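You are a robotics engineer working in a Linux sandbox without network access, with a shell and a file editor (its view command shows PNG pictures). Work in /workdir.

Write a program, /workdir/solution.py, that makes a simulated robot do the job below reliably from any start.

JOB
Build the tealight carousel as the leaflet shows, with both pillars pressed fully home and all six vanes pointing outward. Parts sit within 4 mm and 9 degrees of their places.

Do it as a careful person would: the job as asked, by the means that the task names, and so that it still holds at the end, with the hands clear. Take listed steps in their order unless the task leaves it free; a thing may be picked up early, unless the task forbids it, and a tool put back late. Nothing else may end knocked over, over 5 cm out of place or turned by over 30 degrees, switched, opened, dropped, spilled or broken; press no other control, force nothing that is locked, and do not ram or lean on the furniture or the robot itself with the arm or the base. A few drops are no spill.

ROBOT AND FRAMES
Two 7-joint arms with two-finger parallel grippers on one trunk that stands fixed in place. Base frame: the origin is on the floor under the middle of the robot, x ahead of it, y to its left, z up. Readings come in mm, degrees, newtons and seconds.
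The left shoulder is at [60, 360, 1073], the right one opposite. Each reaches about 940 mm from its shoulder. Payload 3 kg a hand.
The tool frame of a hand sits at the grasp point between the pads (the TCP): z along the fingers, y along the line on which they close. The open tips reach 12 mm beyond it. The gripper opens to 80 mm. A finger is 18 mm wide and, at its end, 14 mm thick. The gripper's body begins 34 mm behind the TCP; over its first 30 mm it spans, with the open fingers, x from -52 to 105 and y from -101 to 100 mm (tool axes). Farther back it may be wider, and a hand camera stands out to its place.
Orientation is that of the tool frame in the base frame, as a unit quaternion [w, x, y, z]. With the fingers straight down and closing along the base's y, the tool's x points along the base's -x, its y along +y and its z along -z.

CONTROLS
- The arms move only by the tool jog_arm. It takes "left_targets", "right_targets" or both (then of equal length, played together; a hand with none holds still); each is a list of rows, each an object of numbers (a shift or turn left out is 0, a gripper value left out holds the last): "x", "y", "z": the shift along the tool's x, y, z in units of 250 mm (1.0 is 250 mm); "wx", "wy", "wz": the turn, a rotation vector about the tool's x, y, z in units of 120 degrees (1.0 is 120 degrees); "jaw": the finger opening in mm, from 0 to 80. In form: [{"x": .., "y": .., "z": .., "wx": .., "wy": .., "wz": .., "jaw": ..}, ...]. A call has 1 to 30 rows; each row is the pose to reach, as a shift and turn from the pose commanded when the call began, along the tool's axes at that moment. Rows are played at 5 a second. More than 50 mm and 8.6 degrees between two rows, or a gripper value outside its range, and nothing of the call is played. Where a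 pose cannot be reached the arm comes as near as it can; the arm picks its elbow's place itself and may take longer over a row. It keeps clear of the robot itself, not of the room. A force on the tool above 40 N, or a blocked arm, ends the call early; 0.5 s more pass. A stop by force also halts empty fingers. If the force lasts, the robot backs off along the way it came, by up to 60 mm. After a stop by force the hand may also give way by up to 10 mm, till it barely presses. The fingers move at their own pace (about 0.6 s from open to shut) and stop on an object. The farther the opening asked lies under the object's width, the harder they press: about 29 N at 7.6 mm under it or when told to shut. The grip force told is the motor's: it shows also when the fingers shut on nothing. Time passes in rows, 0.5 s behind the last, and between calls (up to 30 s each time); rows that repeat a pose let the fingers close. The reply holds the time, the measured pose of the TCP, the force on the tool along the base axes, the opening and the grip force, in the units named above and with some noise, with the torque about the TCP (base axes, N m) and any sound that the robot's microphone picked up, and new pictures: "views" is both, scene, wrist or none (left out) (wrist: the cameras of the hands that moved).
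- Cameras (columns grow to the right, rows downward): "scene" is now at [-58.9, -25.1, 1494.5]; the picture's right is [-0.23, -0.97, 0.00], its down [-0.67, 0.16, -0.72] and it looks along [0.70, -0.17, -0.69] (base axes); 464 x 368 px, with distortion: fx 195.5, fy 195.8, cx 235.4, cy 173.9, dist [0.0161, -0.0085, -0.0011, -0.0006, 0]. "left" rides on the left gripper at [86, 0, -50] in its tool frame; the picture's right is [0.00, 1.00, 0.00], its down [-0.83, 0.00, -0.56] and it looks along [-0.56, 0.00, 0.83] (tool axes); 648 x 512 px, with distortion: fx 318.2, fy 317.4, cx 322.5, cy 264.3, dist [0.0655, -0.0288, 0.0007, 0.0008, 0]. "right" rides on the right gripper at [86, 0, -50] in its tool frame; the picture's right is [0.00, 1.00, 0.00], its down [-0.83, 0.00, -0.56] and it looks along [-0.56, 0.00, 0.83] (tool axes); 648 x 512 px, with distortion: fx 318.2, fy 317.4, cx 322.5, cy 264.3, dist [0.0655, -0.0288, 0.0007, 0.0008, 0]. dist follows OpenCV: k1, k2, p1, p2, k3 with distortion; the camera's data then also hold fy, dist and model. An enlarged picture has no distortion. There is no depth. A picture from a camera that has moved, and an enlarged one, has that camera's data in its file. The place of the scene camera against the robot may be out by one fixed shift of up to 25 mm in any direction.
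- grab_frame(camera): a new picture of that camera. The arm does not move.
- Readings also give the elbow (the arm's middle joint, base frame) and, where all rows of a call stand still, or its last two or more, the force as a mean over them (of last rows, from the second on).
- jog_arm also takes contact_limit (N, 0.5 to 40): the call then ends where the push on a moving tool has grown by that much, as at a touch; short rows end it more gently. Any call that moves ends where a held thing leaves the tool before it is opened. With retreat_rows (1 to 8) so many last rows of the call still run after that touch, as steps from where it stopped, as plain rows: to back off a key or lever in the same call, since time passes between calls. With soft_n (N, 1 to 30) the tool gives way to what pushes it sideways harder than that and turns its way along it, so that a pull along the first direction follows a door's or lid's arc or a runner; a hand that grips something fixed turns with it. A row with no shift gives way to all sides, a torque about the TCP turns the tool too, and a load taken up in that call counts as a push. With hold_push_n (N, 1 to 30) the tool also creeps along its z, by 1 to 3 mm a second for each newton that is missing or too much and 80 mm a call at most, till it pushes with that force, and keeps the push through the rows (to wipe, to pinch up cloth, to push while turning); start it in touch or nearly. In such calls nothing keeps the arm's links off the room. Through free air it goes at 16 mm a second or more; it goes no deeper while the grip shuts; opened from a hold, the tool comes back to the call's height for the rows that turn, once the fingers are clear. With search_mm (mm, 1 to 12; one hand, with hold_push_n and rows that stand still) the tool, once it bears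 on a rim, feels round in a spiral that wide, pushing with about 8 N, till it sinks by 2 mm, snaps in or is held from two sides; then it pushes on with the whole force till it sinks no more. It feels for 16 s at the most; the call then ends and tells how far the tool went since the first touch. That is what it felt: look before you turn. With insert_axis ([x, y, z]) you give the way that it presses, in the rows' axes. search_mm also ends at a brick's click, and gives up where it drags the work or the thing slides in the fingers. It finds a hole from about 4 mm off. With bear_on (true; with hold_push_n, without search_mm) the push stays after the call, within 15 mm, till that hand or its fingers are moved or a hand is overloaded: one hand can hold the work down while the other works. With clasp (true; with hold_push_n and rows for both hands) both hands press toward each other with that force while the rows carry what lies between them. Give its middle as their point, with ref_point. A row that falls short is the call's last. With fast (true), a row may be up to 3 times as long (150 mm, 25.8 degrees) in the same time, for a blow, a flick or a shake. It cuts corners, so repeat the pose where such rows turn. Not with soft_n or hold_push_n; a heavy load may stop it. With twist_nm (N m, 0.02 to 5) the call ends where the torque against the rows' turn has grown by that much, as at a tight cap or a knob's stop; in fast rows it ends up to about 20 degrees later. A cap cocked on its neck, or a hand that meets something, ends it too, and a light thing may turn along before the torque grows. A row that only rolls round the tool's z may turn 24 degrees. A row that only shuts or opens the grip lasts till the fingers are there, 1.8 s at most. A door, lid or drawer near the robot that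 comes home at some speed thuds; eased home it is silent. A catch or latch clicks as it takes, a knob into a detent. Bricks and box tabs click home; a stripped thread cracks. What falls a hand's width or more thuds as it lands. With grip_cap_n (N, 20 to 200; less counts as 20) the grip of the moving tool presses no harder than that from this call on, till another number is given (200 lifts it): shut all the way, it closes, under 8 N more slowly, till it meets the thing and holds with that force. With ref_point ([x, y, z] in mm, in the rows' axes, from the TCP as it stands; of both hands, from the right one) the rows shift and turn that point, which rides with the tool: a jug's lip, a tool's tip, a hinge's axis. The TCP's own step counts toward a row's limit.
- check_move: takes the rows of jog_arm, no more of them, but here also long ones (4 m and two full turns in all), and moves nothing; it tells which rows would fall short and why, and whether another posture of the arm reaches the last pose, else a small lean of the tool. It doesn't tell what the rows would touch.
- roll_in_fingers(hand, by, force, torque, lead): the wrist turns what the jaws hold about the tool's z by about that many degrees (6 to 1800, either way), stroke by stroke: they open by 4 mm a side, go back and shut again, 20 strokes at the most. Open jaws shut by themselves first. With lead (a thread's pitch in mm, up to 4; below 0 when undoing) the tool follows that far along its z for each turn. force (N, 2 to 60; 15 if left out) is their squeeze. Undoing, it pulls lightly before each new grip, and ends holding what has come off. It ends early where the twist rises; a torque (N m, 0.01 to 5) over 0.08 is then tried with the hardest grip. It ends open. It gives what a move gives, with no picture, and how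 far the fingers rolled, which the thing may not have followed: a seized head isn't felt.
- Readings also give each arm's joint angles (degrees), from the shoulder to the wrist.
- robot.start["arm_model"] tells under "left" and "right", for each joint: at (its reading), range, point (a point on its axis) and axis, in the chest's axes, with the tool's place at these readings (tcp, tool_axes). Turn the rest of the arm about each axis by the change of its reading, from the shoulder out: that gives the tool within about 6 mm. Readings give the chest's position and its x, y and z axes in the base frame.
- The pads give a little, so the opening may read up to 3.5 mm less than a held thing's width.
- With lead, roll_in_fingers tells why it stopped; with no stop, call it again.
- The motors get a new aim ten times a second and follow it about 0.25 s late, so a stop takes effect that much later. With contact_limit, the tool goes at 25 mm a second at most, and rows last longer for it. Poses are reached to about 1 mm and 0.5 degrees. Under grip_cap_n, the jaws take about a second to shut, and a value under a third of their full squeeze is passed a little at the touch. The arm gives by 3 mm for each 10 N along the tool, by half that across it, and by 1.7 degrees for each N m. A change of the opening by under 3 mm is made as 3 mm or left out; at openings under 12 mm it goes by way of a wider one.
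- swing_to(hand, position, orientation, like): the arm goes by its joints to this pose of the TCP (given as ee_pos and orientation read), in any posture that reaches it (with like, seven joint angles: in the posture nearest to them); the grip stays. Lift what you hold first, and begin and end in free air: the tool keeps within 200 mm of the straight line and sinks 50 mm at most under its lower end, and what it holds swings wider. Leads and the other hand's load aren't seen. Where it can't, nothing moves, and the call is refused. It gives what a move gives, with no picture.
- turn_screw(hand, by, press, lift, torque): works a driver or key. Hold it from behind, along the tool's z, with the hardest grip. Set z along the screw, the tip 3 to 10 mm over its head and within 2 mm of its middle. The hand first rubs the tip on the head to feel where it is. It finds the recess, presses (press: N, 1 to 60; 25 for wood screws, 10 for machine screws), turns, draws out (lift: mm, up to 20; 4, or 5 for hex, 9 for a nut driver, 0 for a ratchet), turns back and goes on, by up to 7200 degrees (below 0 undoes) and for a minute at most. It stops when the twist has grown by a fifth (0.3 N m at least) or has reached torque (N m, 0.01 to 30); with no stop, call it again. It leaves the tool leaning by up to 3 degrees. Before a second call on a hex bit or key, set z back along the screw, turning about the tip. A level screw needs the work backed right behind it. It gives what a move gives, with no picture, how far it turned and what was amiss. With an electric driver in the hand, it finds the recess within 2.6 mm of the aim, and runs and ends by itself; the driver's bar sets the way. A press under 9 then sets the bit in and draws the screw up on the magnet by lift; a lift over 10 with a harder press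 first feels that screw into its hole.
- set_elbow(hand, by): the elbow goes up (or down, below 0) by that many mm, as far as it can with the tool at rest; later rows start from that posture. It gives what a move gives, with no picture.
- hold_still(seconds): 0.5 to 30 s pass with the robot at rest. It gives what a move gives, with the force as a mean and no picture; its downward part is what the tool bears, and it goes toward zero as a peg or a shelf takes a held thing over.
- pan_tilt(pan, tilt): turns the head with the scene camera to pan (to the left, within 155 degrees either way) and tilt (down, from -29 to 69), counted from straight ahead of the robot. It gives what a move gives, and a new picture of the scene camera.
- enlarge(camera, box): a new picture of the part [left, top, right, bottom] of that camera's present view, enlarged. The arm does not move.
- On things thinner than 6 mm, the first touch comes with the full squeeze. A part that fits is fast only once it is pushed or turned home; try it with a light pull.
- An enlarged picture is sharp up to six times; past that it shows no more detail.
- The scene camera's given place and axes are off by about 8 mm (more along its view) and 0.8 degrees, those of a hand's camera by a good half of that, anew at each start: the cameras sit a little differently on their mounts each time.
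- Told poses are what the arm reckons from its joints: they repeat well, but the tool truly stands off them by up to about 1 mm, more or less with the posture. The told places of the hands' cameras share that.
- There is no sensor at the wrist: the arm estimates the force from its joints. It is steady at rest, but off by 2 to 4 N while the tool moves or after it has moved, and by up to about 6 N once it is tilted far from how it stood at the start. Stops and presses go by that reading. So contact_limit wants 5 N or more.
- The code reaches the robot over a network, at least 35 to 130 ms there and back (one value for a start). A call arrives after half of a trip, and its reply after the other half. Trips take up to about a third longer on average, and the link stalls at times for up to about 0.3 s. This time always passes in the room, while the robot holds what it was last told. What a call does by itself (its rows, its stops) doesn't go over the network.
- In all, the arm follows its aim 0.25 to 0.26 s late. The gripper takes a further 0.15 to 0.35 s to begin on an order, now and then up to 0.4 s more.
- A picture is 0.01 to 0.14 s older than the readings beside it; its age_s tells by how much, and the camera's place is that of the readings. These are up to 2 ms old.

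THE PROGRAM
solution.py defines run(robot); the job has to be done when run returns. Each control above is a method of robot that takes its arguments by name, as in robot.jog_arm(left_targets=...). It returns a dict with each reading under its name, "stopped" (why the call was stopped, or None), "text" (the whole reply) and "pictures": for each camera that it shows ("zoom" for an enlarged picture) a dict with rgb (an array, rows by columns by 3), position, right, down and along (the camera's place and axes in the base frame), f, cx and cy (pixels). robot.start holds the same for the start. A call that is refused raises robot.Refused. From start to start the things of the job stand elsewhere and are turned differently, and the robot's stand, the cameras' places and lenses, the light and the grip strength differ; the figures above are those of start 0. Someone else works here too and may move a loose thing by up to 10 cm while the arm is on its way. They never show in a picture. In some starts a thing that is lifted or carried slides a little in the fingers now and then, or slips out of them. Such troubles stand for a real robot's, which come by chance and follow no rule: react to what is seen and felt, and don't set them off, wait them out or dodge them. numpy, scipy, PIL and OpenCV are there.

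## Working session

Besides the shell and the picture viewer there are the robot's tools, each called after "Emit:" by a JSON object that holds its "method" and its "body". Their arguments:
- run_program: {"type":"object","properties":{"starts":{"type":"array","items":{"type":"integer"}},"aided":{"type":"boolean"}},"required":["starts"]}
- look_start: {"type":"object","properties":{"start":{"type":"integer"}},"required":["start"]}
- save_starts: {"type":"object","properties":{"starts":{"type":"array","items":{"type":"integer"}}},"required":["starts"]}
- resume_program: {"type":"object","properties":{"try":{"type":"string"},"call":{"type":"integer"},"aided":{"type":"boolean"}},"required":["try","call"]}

Start 0 reads:
t: 0.0
left_ee_pos: [478.9, 75.3, 1043.6]
left_orientation: [0.0, 0.001, 1.0, 0.0]
left_ft_force: [0.0, 0.0, 0.0]
left_torque: [0.0, 0.0, 0.0]
left_width: 80.0
left_gripper_force: 0.0
left_joint angles: [29.7, -5.2, 4.4, 128.9, 0.5, 56.3, 33.7]
left_elbow: [102.9, 328.0, 1394.9]
right_ee_pos: [512.4, -337.0, 1028.6]
right_orientation: [0.0, 0.0, 1.0, 0.0]
right_ft_force: [0.0, 0.0, 0.0]
right_torque: [0.0, 0.0, 0.0]
right_width: 80.0
right_gripper_force: 0.1
right_joint angles: [0.7, -13.2, 2.2, 140.0, 0.6, 53.3, 2.4]
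right_elbow: [67.9, -357.0, 1398.9]
chest position: [0.1, 0.0, 1073.1]
chest axes: [[1.0, -0.0004, 0.0], [0.0004, 1.0, 0.0], [0.0, 0.0, 1.0]]
head pan, tilt: [-13.5, 43.6]
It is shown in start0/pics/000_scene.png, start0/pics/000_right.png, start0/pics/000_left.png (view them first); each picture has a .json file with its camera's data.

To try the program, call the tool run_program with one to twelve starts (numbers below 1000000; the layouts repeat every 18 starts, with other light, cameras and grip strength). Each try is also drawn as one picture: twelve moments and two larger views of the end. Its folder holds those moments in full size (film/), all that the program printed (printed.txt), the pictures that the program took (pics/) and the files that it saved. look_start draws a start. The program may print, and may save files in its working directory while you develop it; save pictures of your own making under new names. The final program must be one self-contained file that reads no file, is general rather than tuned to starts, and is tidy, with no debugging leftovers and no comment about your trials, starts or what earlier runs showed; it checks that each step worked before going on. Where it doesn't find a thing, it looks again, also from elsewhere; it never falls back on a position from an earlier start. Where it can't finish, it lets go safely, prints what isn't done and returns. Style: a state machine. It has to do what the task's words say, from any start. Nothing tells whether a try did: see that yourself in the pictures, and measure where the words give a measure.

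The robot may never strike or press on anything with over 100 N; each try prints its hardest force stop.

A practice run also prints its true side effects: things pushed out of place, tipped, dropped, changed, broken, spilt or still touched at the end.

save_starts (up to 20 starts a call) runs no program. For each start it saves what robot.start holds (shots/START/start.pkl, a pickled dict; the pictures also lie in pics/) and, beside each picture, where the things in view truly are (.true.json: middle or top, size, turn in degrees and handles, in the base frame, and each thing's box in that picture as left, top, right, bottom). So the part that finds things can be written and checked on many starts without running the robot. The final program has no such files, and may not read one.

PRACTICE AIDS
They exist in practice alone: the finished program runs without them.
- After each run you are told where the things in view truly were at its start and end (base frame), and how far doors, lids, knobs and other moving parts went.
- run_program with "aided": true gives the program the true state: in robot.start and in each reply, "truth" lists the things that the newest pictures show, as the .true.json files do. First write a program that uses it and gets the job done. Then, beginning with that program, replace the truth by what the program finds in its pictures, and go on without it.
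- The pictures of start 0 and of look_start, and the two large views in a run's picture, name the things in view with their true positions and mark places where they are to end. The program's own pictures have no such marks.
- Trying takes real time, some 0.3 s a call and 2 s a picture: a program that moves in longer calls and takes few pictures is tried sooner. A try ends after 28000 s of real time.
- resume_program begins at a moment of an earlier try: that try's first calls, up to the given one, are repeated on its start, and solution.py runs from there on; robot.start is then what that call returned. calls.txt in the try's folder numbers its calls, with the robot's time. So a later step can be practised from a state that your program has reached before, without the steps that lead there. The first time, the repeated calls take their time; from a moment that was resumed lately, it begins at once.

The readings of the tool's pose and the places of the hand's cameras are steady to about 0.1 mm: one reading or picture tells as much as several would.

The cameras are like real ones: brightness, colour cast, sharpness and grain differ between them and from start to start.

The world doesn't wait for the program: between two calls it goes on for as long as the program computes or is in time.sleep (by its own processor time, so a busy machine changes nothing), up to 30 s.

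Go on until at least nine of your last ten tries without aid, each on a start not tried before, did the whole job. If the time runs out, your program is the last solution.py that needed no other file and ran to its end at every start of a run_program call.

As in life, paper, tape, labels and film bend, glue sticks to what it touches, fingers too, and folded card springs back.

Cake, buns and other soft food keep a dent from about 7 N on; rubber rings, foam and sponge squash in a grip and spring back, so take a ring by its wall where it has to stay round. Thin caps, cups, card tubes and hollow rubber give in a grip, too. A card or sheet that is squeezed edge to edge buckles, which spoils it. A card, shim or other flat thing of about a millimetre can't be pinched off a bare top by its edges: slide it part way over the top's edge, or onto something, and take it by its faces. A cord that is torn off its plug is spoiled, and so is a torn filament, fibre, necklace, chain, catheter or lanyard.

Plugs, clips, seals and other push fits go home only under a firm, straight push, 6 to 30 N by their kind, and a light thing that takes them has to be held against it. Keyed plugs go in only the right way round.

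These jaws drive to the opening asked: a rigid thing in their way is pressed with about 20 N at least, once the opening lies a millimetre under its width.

```bash
cd /workdir; ls -laR . | head -50; cat start0/pics/*.json; nproc; free -g; python3 -c "import cv2, scipy, numpy; print(cv2.__version__, scipy.__version__, numpy.__version__)"
```

```text
.:
total 16
drwxr-xr-x  4 agent agent 4096 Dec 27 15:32 .
drwxr-xr-x 22 root  root  4096 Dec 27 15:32 ..
drwxr-xr-x  2 agent agent 4096 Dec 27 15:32 pics
drwxr-xr-x  3 agent agent 4096 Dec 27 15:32 start0

./pics:
total 8
drwxr-xr-x 2 agent agent 4096 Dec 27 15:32 .
drwxr-xr-x 4 agent agent 4096 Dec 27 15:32 ..

./start0:
total 12
drwxr-xr-x 3 agent agent 4096 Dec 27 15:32 .
drwxr-xr-x 4 agent agent 4096 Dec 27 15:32 ..
drwxr-xr-x 2 agent agent 4096 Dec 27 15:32 pics

./start0/pics:
total 1204
drwxr-xr-x 2 agent agent   4096 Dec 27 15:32 .
drwxr-xr-x 3 agent agent   4096 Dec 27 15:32 ..
-rw-r--r-- 1 agent agent    270 Jan  1  1970 000_left.json
-rw-r--r-- 1 agent agent 441477 Jan  1  1970 000_left.png
-rw-r--r-- 1 agent agent    270 Jan  1  1970 000_right.json
-rw-r--r-- 1 agent agent 502241 Jan  1  1970 000_right.png
-rw-r--r-- 1 agent agent    277 Jan  1  1970 000_scene.json
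-rw-r--r-- 1 agent agent 262237 Jan  1  1970 000_scene.png
{"position": [393.4, 75.9, 1093.0], "right": [0.0031, 1.0, -0.0002], "down": [0.828, -0.0025, 0.5606], "along": [0.5606, -0.0019, -0.828], "f": 318.2, "cx": 322.5, "cy": 264.3, "fy": 317.4, "dist": [0.0655, -0.0288, 0.0007, 0.0008, 0], "model": "radial", "age_s": 0.037}{"position": [425.6, -336.6, 1078.4], "right": [0.001, 1.0, -0.0005], "down": [0.828, -0.0006, 0.5607], "along": [0.5607, -0.001, -0.828], "f": 318.2, "cx": 322.5, "cy": 264.3, "fy": 317.4, "dist": [0.0655, -0.0288, 0.0007, 0.0008, 0], "model": "radial", "age_s": 0.028}{"position": [-58.9, -25.1, 1494.5], "right": [-0.2332, -0.9724, 0.0], "down": [-0.6707, 0.1608, -0.7241], "along": [0.7041, -0.1688, -0.6897], "f": 195.5, "cx": 235.4, "cy": 173.9, "fy": 195.8, "dist": [0.0161, -0.0085, -0.0011, -0.0006, 0], "model": "radial", "age_s": 0.028}2
               total        used        free      shared  buff/cache   available
Mem:               3           0           3           0           0           3
Swap:              0           0           0
4.12.0 1.16.1 2.3.5
```

View /workdir/start0/pics/000_scene.png

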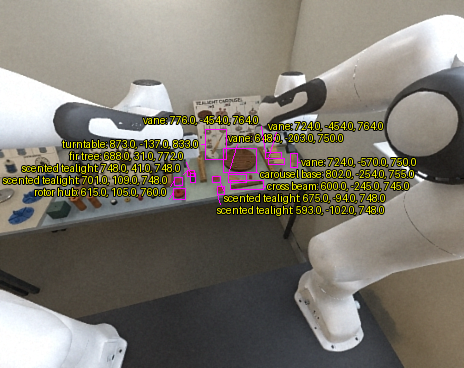

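View /workdir/start0/pics/000_right.png

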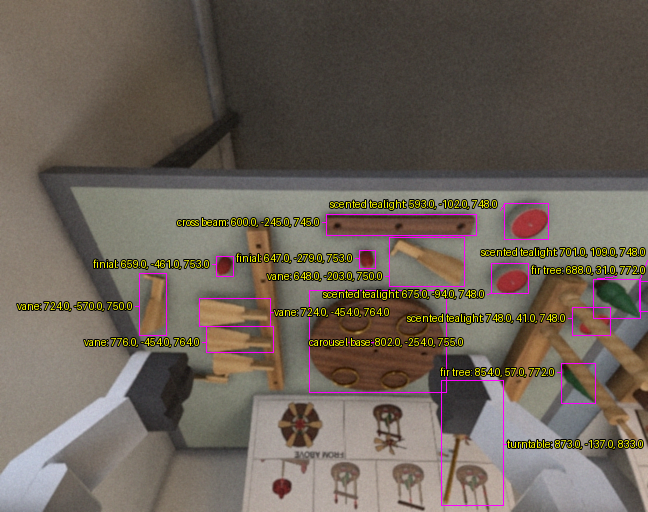

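View /workdir/start0/pics/000_left.png

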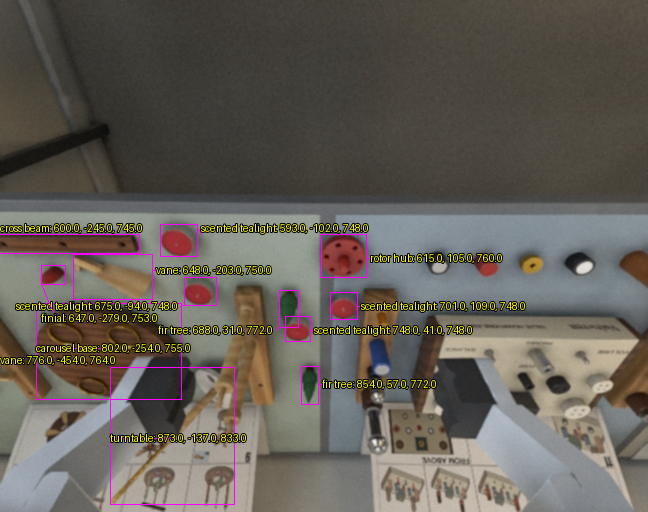

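Emit:
{"method": "save_starts", "body": {"starts": [0,1,2,3,4,5,6,7,8,9,10,11,12,13,14,15,16,17]}}

```text
shots/0: start.pkl, pics/000_scene.true.json, pics/000_right.true.json, pics/000_left.true.json
shots/1: start.pkl, pics/000_scene.true.json, pics/000_right.true.json, pics/000_left.true.json
shots/2: start.pkl, pics/000_scene.true.json, pics/000_right.true.json, pics/000_left.true.json
shots/3: start.pkl, pics/000_scene.true.json, pics/000_right.true.json, pics/000_left.true.json
shots/4: start.pkl, pics/000_scene.true.json, pics/000_right.true.json, pics/000_left.true.json
shots/5: start.pkl, pics/000_scene.true.json, pics/000_right.true.json, pics/000_left.true.json
shots/6: start.pkl, pics/000_scene.true.json, pics/000_right.true.json, pics/000_left.true.json
shots/7: start.pkl, pics/000_scene.true.json, pics/000_right.true.json, pics/000_left.true.json
shots/8: start.pkl, pics/000_scene.true.json, pics/000_right.true.json, pics/000_left.true.json
shots/9: start.pkl, pics/000_scene.true.json, pics/000_right.true.json, pics/000_left.true.json
shots/10: start.pkl, pics/000_scene.true.json, pics/000_right.true.json, pics/000_left.true.json
shots/11: start.pkl, pics/000_scene.true.json, pics/000_right.true.json, pics/000_left.true.json
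shots/12: start.pkl, pics/000_scene.true.json, pics/000_right.true.json, pics/000_left.true.json
shots/13: start.pkl, pics/000_scene.true.json, pics/000_right.true.json, pics/000_left.true.json
shots/14: start.pkl, pics/000_scene.true.json, pics/000_right.true.json, pics/000_left.true.json
shots/15: start.pkl, pics/000_scene.true.json, pics/000_right.true.json, pics/000_left.true.json
shots/16: start.pkl, pics/000_scene.true.json, pics/000_right.true.json, pics/000_left.true.json
shots/17: start.pkl, pics/000_scene.true.json, pics/000_right.true.json, pics/000_left.true.json
```

Emit:
{"method": "look_start", "body": {"start": 1}}

```text
t: 0.0
left_ee_pos: [578.6, 19.4, 1078.7]
left_orientation: [0.0, 0.0, 1.0, 0.0]
left_ft_force: [0.0, 0.0, 0.0]
left_torque: [0.0, 0.0, 0.0]
left_width: 80.0
left_gripper_force: 0.0
left_joint angles: [28.0, 12.3, 5.8, 101.5, -1.3, 66.3, 34.2]
left_elbow: [186.1, 283.1, 1364.1]
right_ee_pos: [437.2, -389.6, 991.9]
right_orientation: [-0.001, 0.0, 1.0, 0.0]
right_ft_force: [0.0, 0.0, 0.0]
right_torque: [0.0, 0.0, 0.0]
right_width: 80.0
right_gripper_force: 0.1
right_joint angles: [-7.3, -23.3, 2.9, 155.5, 1.6, 47.9, -5.6]
right_elbow: [11.9, -350.0, 1396.0]
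chest position: [-0.1, -0.1, 1072.8]
chest axes: [[1.0, 0.0, 0.0], [0.0, 1.0, 0.0], [0.0, 0.0, 1.0]]
head pan, tilt: [-12.1, 43.0]
pictures: runs/002_start1/pics/000_scene.png, runs/002_start1/pics/000_right.png, runs/002_start1/pics/000_left.png
```

```bash
cd /workdir; ls -R shots/0 runs; for f in shots/0/pics/*.true.json; do echo $f; cat $f; echo; done; python3 -c "
import pickle
s=pickle.load(open('shots/0/start.pkl','rb'))
for k,v in s.items():
    if k=='pictures':
        for c,p in v.items(): print(c,{a:(b if a!='rgb' else b.shape) for a,b in p.items()})
    else: print(k,':',v)
"
```

```text
runs:
002_start1

runs/002_start1:
pics

runs/002_start1/pics:
000_left.json
000_left.png
000_right.json
000_right.png
000_scene.json
000_scene.png

shots/0:
pics
start.pkl

shots/0/pics:
000_left.json
000_left.png
000_left.true.json
000_right.json
000_right.png
000_right.true.json
000_scene.json
000_scene.png
000_scene.true.json
shots/0/pics/000_left.true.json
{"time_s": 0.0, "things": [{"name": "carousel base", "centre": [802.0, -254.0, 755.0], "size": [198.0, 198.0, 30.0], "yaw": -94.0, "tilt": 0, "foot_top_z": [740.0, 770.0], "box": [36, 303, 181, 399]}, {"name": "scented tealight", "centre": [701.0, 109.0, 748.0], "size": [38.0, 38.0, 16.0], "yaw": 33.0, "tilt": 0, "foot_top_z": [740.0, 755.0], "box": [330, 292, 357, 319]}, {"name": "scented tealight", "centre": [748.0, 41.0, 748.0], "size": [38.0, 38.0, 16.0], "yaw": 115.0, "tilt": 0, "foot_top_z": [740.0, 755.0], "box": [285, 316, 310, 341]}, {"name": "scented tealight", "centre": [675.0, -94.0, 748.0], "size": [38.0, 38.0, 16.0], "yaw": 69.0, "tilt": 0, "foot_top_z": [740.0, 755.0], "box": [184, 277, 216, 305]}, {"name": "scented tealight", "centre": [593.0, -102.0, 748.0], "size": [38.0, 38.0, 16.0], "yaw": 77.0,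 "tilt": 0, "foot_top_z": [740.0, 755.0], "box": [160, 224, 197, 256]}, {"name": "finial", "centre": [647.0, -279.0, 753.0], "size": [18.0, 18.0, 26.0], "yaw": 134.0, "tilt": 0, "foot_top_z": [740.0, 766.0], "box": [41, 265, 65, 284]}, {"name": "fir tree", "centre": [688.0, 31.0, 772.0], "size": [27.0, 27.0, 64.0], "yaw": -124.0, "tilt": 0, "foot_top_z": [740.0, 804.0], "box": [279, 290, 298, 327]}, {"name": "finial", "centre": [659.0, -461.0, 753.0], "size": [18.0, 18.0, 26.0], "yaw": 107.0, "tilt": 0, "foot_top_z": [740.0, 766.0]}, {"name": "fir tree", "centre": [854.0, 57.0, 772.0], "size": [27.0, 27.0, 64.0], "yaw": 159.0, "tilt": 0, "foot_top_z": [740.0, 804.0], "box": [301, 366, 318, 404]}, {"name": "turntable", "centre": [873.0, -137.0, 833.0], "size": [87.0, 87.0, 210.0], "yaw": -87.0, "tilt": 29, "foot_top_z": [720.0, 946.0], "box": [110, 367, 234, 504]}, {"name": "cross beam", "centre": [600.0, -245.0, 745.0], "size": [172.0, 22.0, 10.0], "yaw": -90.0, "tilt": 0, "foot_top_z": [740.0, 750.0], "box": [-13, 234, 139, 253]}, {"name": "rotor hub", "centre": [615.0, 105.0, 760.0], "size": [57.0, 57.0, 40.0], "yaw": -40.0, "tilt": 0, "foot_top_z": [740.0, 780.0], "box": [321, 234, 366, 277]}, {"name": "vane", "centre": [648.0, -203.0, 750.0], "size": [94.0, 34.0, 29.0], "yaw": 65.0, "tilt": 83, "foot_top_z": [726.0, 774.0], "box": [73, 254, 152, 299]}, {"name": "vane", "centre": [724.0, -570.0, 750.0], "size": [94.0, 34.0, 29.0], "yaw": -18.0, "tilt": 83, "foot_top_z": [726.0, 774.0]}, {"name": "vane", "centre": [724.0, -454.0, 764.0], "size": [94.0, 34.0, 29.0], "yaw": -90.0, "tilt": 3, "foot_top_z": [746.0, 781.0]}, {"name": "vane", "centre": [776.0, -454.0, 764.0], "size": [94.0, 34.0, 29.0], "yaw": -90.0, "tilt": 3, "foot_top_z": [746.0, 781.0], "box": [-17, 349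, -2, 359]}]}
shots/0/pics/000_right.true.json
{"time_s": 0.0, "things": [{"name": "carousel base", "centre": [802.0, -254.0, 755.0], "size": [198.0, 198.0, 30.0], "yaw": -94.0, "tilt": 0, "foot_top_z": [740.0, 770.0], "box": [309, 290, 446, 392]}, {"name": "scented tealight", "centre": [701.0, 109.0, 748.0], "size": [38.0, 38.0, 16.0], "yaw": 33.0, "tilt": 0, "foot_top_z": [740.0, 755.0], "box": [639, 281, 663, 311]}, {"name": "scented tealight", "centre": [748.0, 41.0, 748.0], "size": [38.0, 38.0, 16.0], "yaw": 115.0, "tilt": 0, "foot_top_z": [740.0, 755.0], "box": [572, 307, 610, 335]}, {"name": "scented tealight", "centre": [675.0, -94.0, 748.0], "size": [38.0, 38.0, 16.0], "yaw": 69.0, "tilt": 0, "foot_top_z": [740.0, 755.0], "box": [491, 263, 528, 293]}, {"name": "scented tealight", "centre": [593.0, -102.0, 748.0], "size": [38.0, 38.0, 16.0], "yaw": 77.0, "tilt": 0, "foot_top_z": [740.0, 755.0], "box": [504, 203, 548, 239]}, {"name": "finial", "centre": [647.0, -279.0, 753.0], "size": [18.0, 18.0, 26.0], "yaw": 134.0, "tilt": 0, "foot_top_z": [740.0, 766.0], "box": [359, 250, 375, 268]}, {"name": "fir tree", "centre": [688.0, 31.0, 772.0], "size": [27.0, 27.0, 64.0], "yaw": -124.0, "tilt": 0, "foot_top_z": [740.0, 804.0], "box": [593, 279, 640, 318]}, {"name": "finial", "centre": [659.0, -461.0, 753.0], "size": [18.0, 18.0, 26.0], "yaw": 107.0, "tilt": 0, "foot_top_z": [740.0, 766.0], "box": [216, 256, 233, 276]}, {"name": "fir tree", "centre": [854.0, 57.0, 772.0], "size": [27.0, 27.0, 64.0], "yaw": 159.0, "tilt": 0, "foot_top_z": [740.0, 804.0], "box": [561, 363, 595, 403]}, {"name": "turntable", "centre": [873.0, -137.0, 833.0], "size": [87.0, 87.0, 210.0], "yaw": -87.0, "tilt": 29, "foot_top_z": [720.0, 946.0], "box": [441, 380, 503, 505]}, {"name": "cross beam",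 "centre": [600.0, -245.0, 745.0], "size": [172.0, 22.0, 10.0], "yaw": -90.0, "tilt": 0, "foot_top_z": [740.0, 750.0], "box": [326, 214, 476, 235]}, {"name": "rotor hub", "centre": [615.0, 105.0, 760.0], "size": [57.0, 57.0, 40.0], "yaw": -40.0, "tilt": 0, "foot_top_z": [740.0, 780.0]}, {"name": "vane", "centre": [648.0, -203.0, 750.0], "size": [94.0, 34.0, 29.0], "yaw": 65.0, "tilt": 83, "foot_top_z": [726.0, 774.0], "box": [389, 237, 464, 286]}, {"name": "vane", "centre": [724.0, -570.0, 750.0], "size": [94.0, 34.0, 29.0], "yaw": -18.0, "tilt": 83, "foot_top_z": [726.0, 774.0], "box": [139, 273, 166, 335]}, {"name": "vane", "centre": [724.0, -454.0, 764.0], "size": [94.0, 34.0, 29.0], "yaw": -90.0, "tilt": 3, "foot_top_z": [746.0, 781.0], "box": [199, 298, 270, 326]}, {"name": "vane", "centre": [776.0, -454.0, 764.0], "size": [94.0, 34.0, 29.0], "yaw": -90.0, "tilt": 3, "foot_top_z": [746.0, 781.0], "box": [206, 326, 273, 352]}]}
shots/0/pics/000_scene.true.json
{"time_s": 0.0, "things": [{"name": "carousel base", "centre": [802.0, -254.0, 755.0], "size": [198.0, 198.0, 30.0], "yaw": -94.0, "tilt": 0, "foot_top_z": [740.0, 770.0], "box": [223, 148, 256, 172]}, {"name": "scented tealight", "centre": [701.0, 109.0, 748.0], "size": [38.0, 38.0, 16.0], "yaw": 33.0, "tilt": 0, "foot_top_z": [740.0, 755.0], "box": [174, 177, 182, 185]}, {"name": "scented tealight", "centre": [748.0, 41.0, 748.0], "size": [38.0, 38.0, 16.0], "yaw": 115.0, "tilt": 0, "foot_top_z": [740.0, 755.0], "box": [187, 170, 194, 176]}, {"name": "scented tealight", "centre": [675.0, -94.0, 748.0], "size": [38.0, 38.0, 16.0], "yaw": 69.0, "tilt": 0, "foot_top_z": [740.0, 755.0], "box": [212, 176, 220, 182]}, {"name": "scented tealight", "centre": [593.0, -102.0, 748.0], "size": [38.0, 38.0, 16.0], "yaw":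 77.0, "tilt": 0, "foot_top_z": [740.0, 755.0], "box": [217, 186, 224, 194]}, {"name": "finial", "centre": [647.0, -279.0, 753.0], "size": [18.0, 18.0, 26.0], "yaw": 134.0, "tilt": 0, "foot_top_z": [740.0, 766.0]}, {"name": "fir tree", "centre": [688.0, 31.0, 772.0], "size": [27.0, 27.0, 64.0], "yaw": -124.0, "tilt": 0, "foot_top_z": [740.0, 804.0], "box": [190, 173, 195, 182]}, {"name": "finial", "centre": [659.0, -461.0, 753.0], "size": [18.0, 18.0, 26.0], "yaw": 107.0, "tilt": 0, "foot_top_z": [740.0, 766.0]}, {"name": "fir tree", "centre": [854.0, 57.0, 772.0], "size": [27.0, 27.0, 64.0], "yaw": 159.0, "tilt": 0, "foot_top_z": [740.0, 804.0]}, {"name": "turntable", "centre": [873.0, -137.0, 833.0], "size": [87.0, 87.0, 210.0], "yaw": -87.0, "tilt": 29, "foot_top_z": [720.0, 946.0], "box": [205, 129, 226, 159]}, {"name": "cross beam", "centre": [600.0, -245.0, 745.0], "size": [172.0, 22.0, 10.0], "yaw": -90.0, "tilt": 0, "foot_top_z": [740.0, 750.0], "box": [230, 180, 263, 189]}, {"name": "rotor hub", "centre": [615.0, 105.0, 760.0], "size": [57.0, 57.0, 40.0], "yaw": -40.0, "tilt": 0, "foot_top_z": [740.0, 780.0], "box": [173, 188, 185, 199]}, {"name": "vane", "centre": [648.0, -203.0, 750.0], "size": [94.0, 34.0, 29.0], "yaw": 65.0, "tilt": 83, "foot_top_z": [726.0, 774.0], "box": [228, 174, 246, 182]}, {"name": "vane", "centre": [724.0, -570.0, 750.0], "size": [94.0, 34.0, 29.0], "yaw": -18.0, "tilt": 83, "foot_top_z": [726.0, 774.0], "box": [290, 153, 297, 167]}, {"name": "vane", "centre": [724.0, -454.0, 764.0], "size": [94.0, 34.0, 29.0], "yaw": -90.0, "tilt": 3, "foot_top_z": [746.0, 781.0], "box": [268, 158, 284, 164]}, {"name": "vane", "centre": [776.0, -454.0, 764.0], "size": [94.0, 34.0, 29.0], "yaw": -90.0, "tilt": 3, "foot_top_z": [746.0, 781.0], "box": [265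, 152, 281, 158]}]}
stopped : None
text : t: 0.0
left_ee_pos: [478.9, 75.3, 1043.6]
left_orientation: [0.0, 0.001, 1.0, 0.0]
left_ft_force: [0.0, 0.0, 0.0]
left_torque: [0.0, 0.0, 0.0]
left_width: 80.0
left_gripper_force: 0.0
left_joint angles: [29.7, -5.2, 4.4, 128.9, 0.5, 56.3, 33.7]
left_elbow: [102.9, 328.0, 1394.9]
right_ee_pos: [512.4, -337.0, 1028.6]
right_orientation: [0.0, 0.0, 1.0, 0.0]
right_ft_force: [0.0, 0.0, 0.0]
right_torque: [0.0, 0.0, 0.0]
right_width: 80.0
right_gripper_force: 0.1
right_joint angles: [0.7, -13.2, 2.2, 140.0, 0.6, 53.3, 2.4]
right_elbow: [67.9, -357.0, 1398.9]
chest position: [0.1, 0.0, 1073.1]
chest axes: [[1.0, -0.0004, 0.0], [0.0004, 1.0, 0.0], [0.0, 0.0, 1.0]]
head pan, tilt: [-13.5, 43.6]
t : 0.0
left_ee_pos : [478.9, 75.3, 1043.6]
left_orientation : [0.0, 0.001, 1.0, 0.0]
left_ft_force : [0.0, 0.0, 0.0]
left_torque : [0.0, 0.0, 0.0]
left_width : 80.0
left_gripper_force : 0.0
left_joint angles : [29.7, -5.2, 4.4, 128.9, 0.5, 56.3, 33.7]
left_elbow : [102.9, 328.0, 1394.9]
right_ee_pos : [512.4, -337.0, 1028.6]
right_orientation : [0.0, 0.0, 1.0, 0.0]
right_ft_force : [0.0, 0.0, 0.0]
right_torque : [0.0, 0.0, 0.0]
right_width : 80.0
right_gripper_force : 0.1
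right_joint angles : [0.7, -13.2, 2.2, 140.0, 0.6, 53.3, 2.4]
right_elbow : [67.9, -357.0, 1398.9]
chest position : [0.1, 0.0, 1073.1]
chest axes : [[1.0, -0.0004, 0.0], [0.0004, 1.0, 0.0], [0.0, 0.0, 1.0]]
head pan, tilt : [-13.5, 43.6]
scene {'position': array([ -58.9,  -25.1, 1494.5]), 'right': array([-0.2332, -0.9724,  0.    ]), 'down': array([-0.6707,  0.1608, -0.7241]), 'along': array([ 0.7041, -0.1688, -0.6897]), 'f': 195.5, 'cx': 235.4, 'cy': 173.9, 'fy': 195.8, 'dist': array([ 0.0161, -0.0085, -0.0011, -0.0006,  0.    ]), 'model': 'radial', 'age_s': 0.028, 'rgb': (368, 464, 3)}
right {'position': array([ 425.6, -336.6, 1078.4]), 'right': array([ 1.e-03,  1.e+00, -5.e-04]), 'down': array([ 8.280e-01, -6.000e-04,  5.607e-01]), 'along': array([ 0.5607, -0.001 , -0.828 ]), 'f': 318.2, 'cx': 322.5, 'cy': 264.3, 'fy': 317.4, 'dist': array([ 0.0655, -0.0288,  0.0007,  0.0008,  0.    ]), 'model': 'radial', 'age_s': 0.028, 'rgb': (512, 648, 3)}
left {'position': array([ 393.4,   75.9, 1093. ]), 'right': array([ 3.1e-03,  1.0e+00, -2.0e-04]), 'down': array([ 0.828 , -0.0025,  0.5606]), 'along': array([ 0.5606, -0.0019, -0.828 ]), 'f': 318.2, 'cx': 322.5, 'cy': 264.3, 'fy': 317.4, 'dist': array([ 0.0655, -0.0288,  0.0007,  0.0008,  0.    ]), 'model': 'radial', 'age_s': 0.037, 'rgb': (512, 648, 3)}
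arm_model : {'left': {'at': [29.69, -5.24, 4.42, 128.94, 0.49, 56.32, 33.73], 'range': [[-164.0, 164.0], [-99.0, 99.0], [-164.0, 164.0], [6.0, 174.0], [-164.0, 164.0], [-33.0, 179.0], [-209.0, 119.0]], 'point': [[60.0, 360.0, 0.0], [60.0, 360.0, 0.0], [34.9, 374.3, 314.7], [103.0, 328.2, 322.2], [406.0, 124.4, 177.6], [406.0, 124.4, 177.6], [479.0, 75.4, 70.6]], 'axis': [[0.0, 0.0, -1.0], [0.4953, 0.8687, 0.0], [0.0793, -0.0452, -0.9958], [0.5605, 0.8282, 0.007], [-0.691, 0.463, 0.5551], [0.5565, 0.8308, -0.0001], [0.0006, -0.0002, 1.0]], 'slides': [False, False, False, False, False, False, False], 'tcp': [479.0, 75.4, -29.4], 'tool_axes': [[-1.0, 0.0015, 0.0006], [0.0015, 1.0, 0.0002], [-0.0006, 0.0002, -1.0]]}, 'right': {'at': [0.66, -13.18, 2.2, 139.95, 0.61, 53.26, 2.44], 'range': [[-164.0, 164.0], [-99.0, 99.0], [-164.0, 164.0], [6.0, 174.0], [-164.0, 164.0], [-33.0, 179.0], [-209.0, 119.0]], 'point': [[60.0, -360.0, 0.0], [60.0, -360.0, 0.0], [-12.1, -360.8, 307.7], [68.2, -356.7, 326.5], [424.8, -340.7, 162.7], [424.8, -340.7, 162.7], [512.6, -337.0, 55.6]], 'axis': [[0.0, 0.0, 1.0], [-0.0115, 0.9999, 0.0], [-0.2281, -0.0026, 0.9736], [-0.0489, 0.9988, -0.0088], [0.8003, 0.0339, -0.5987], [-0.0425, 0.9991, -0.0002], [-0.0006, -0.0002, -1.0]], 'slides': [False, False, False, False, False, False, False], 'tcp': [512.6, -337.0, -44.4], 'tool_axes': [[-1.0, 0.0, 0.0006], [0.0, 1.0, -0.0002], [-0.0006, -0.0002, -1.0]]}}
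```

View /workdir/runs/002_start1/pics/000_right.png

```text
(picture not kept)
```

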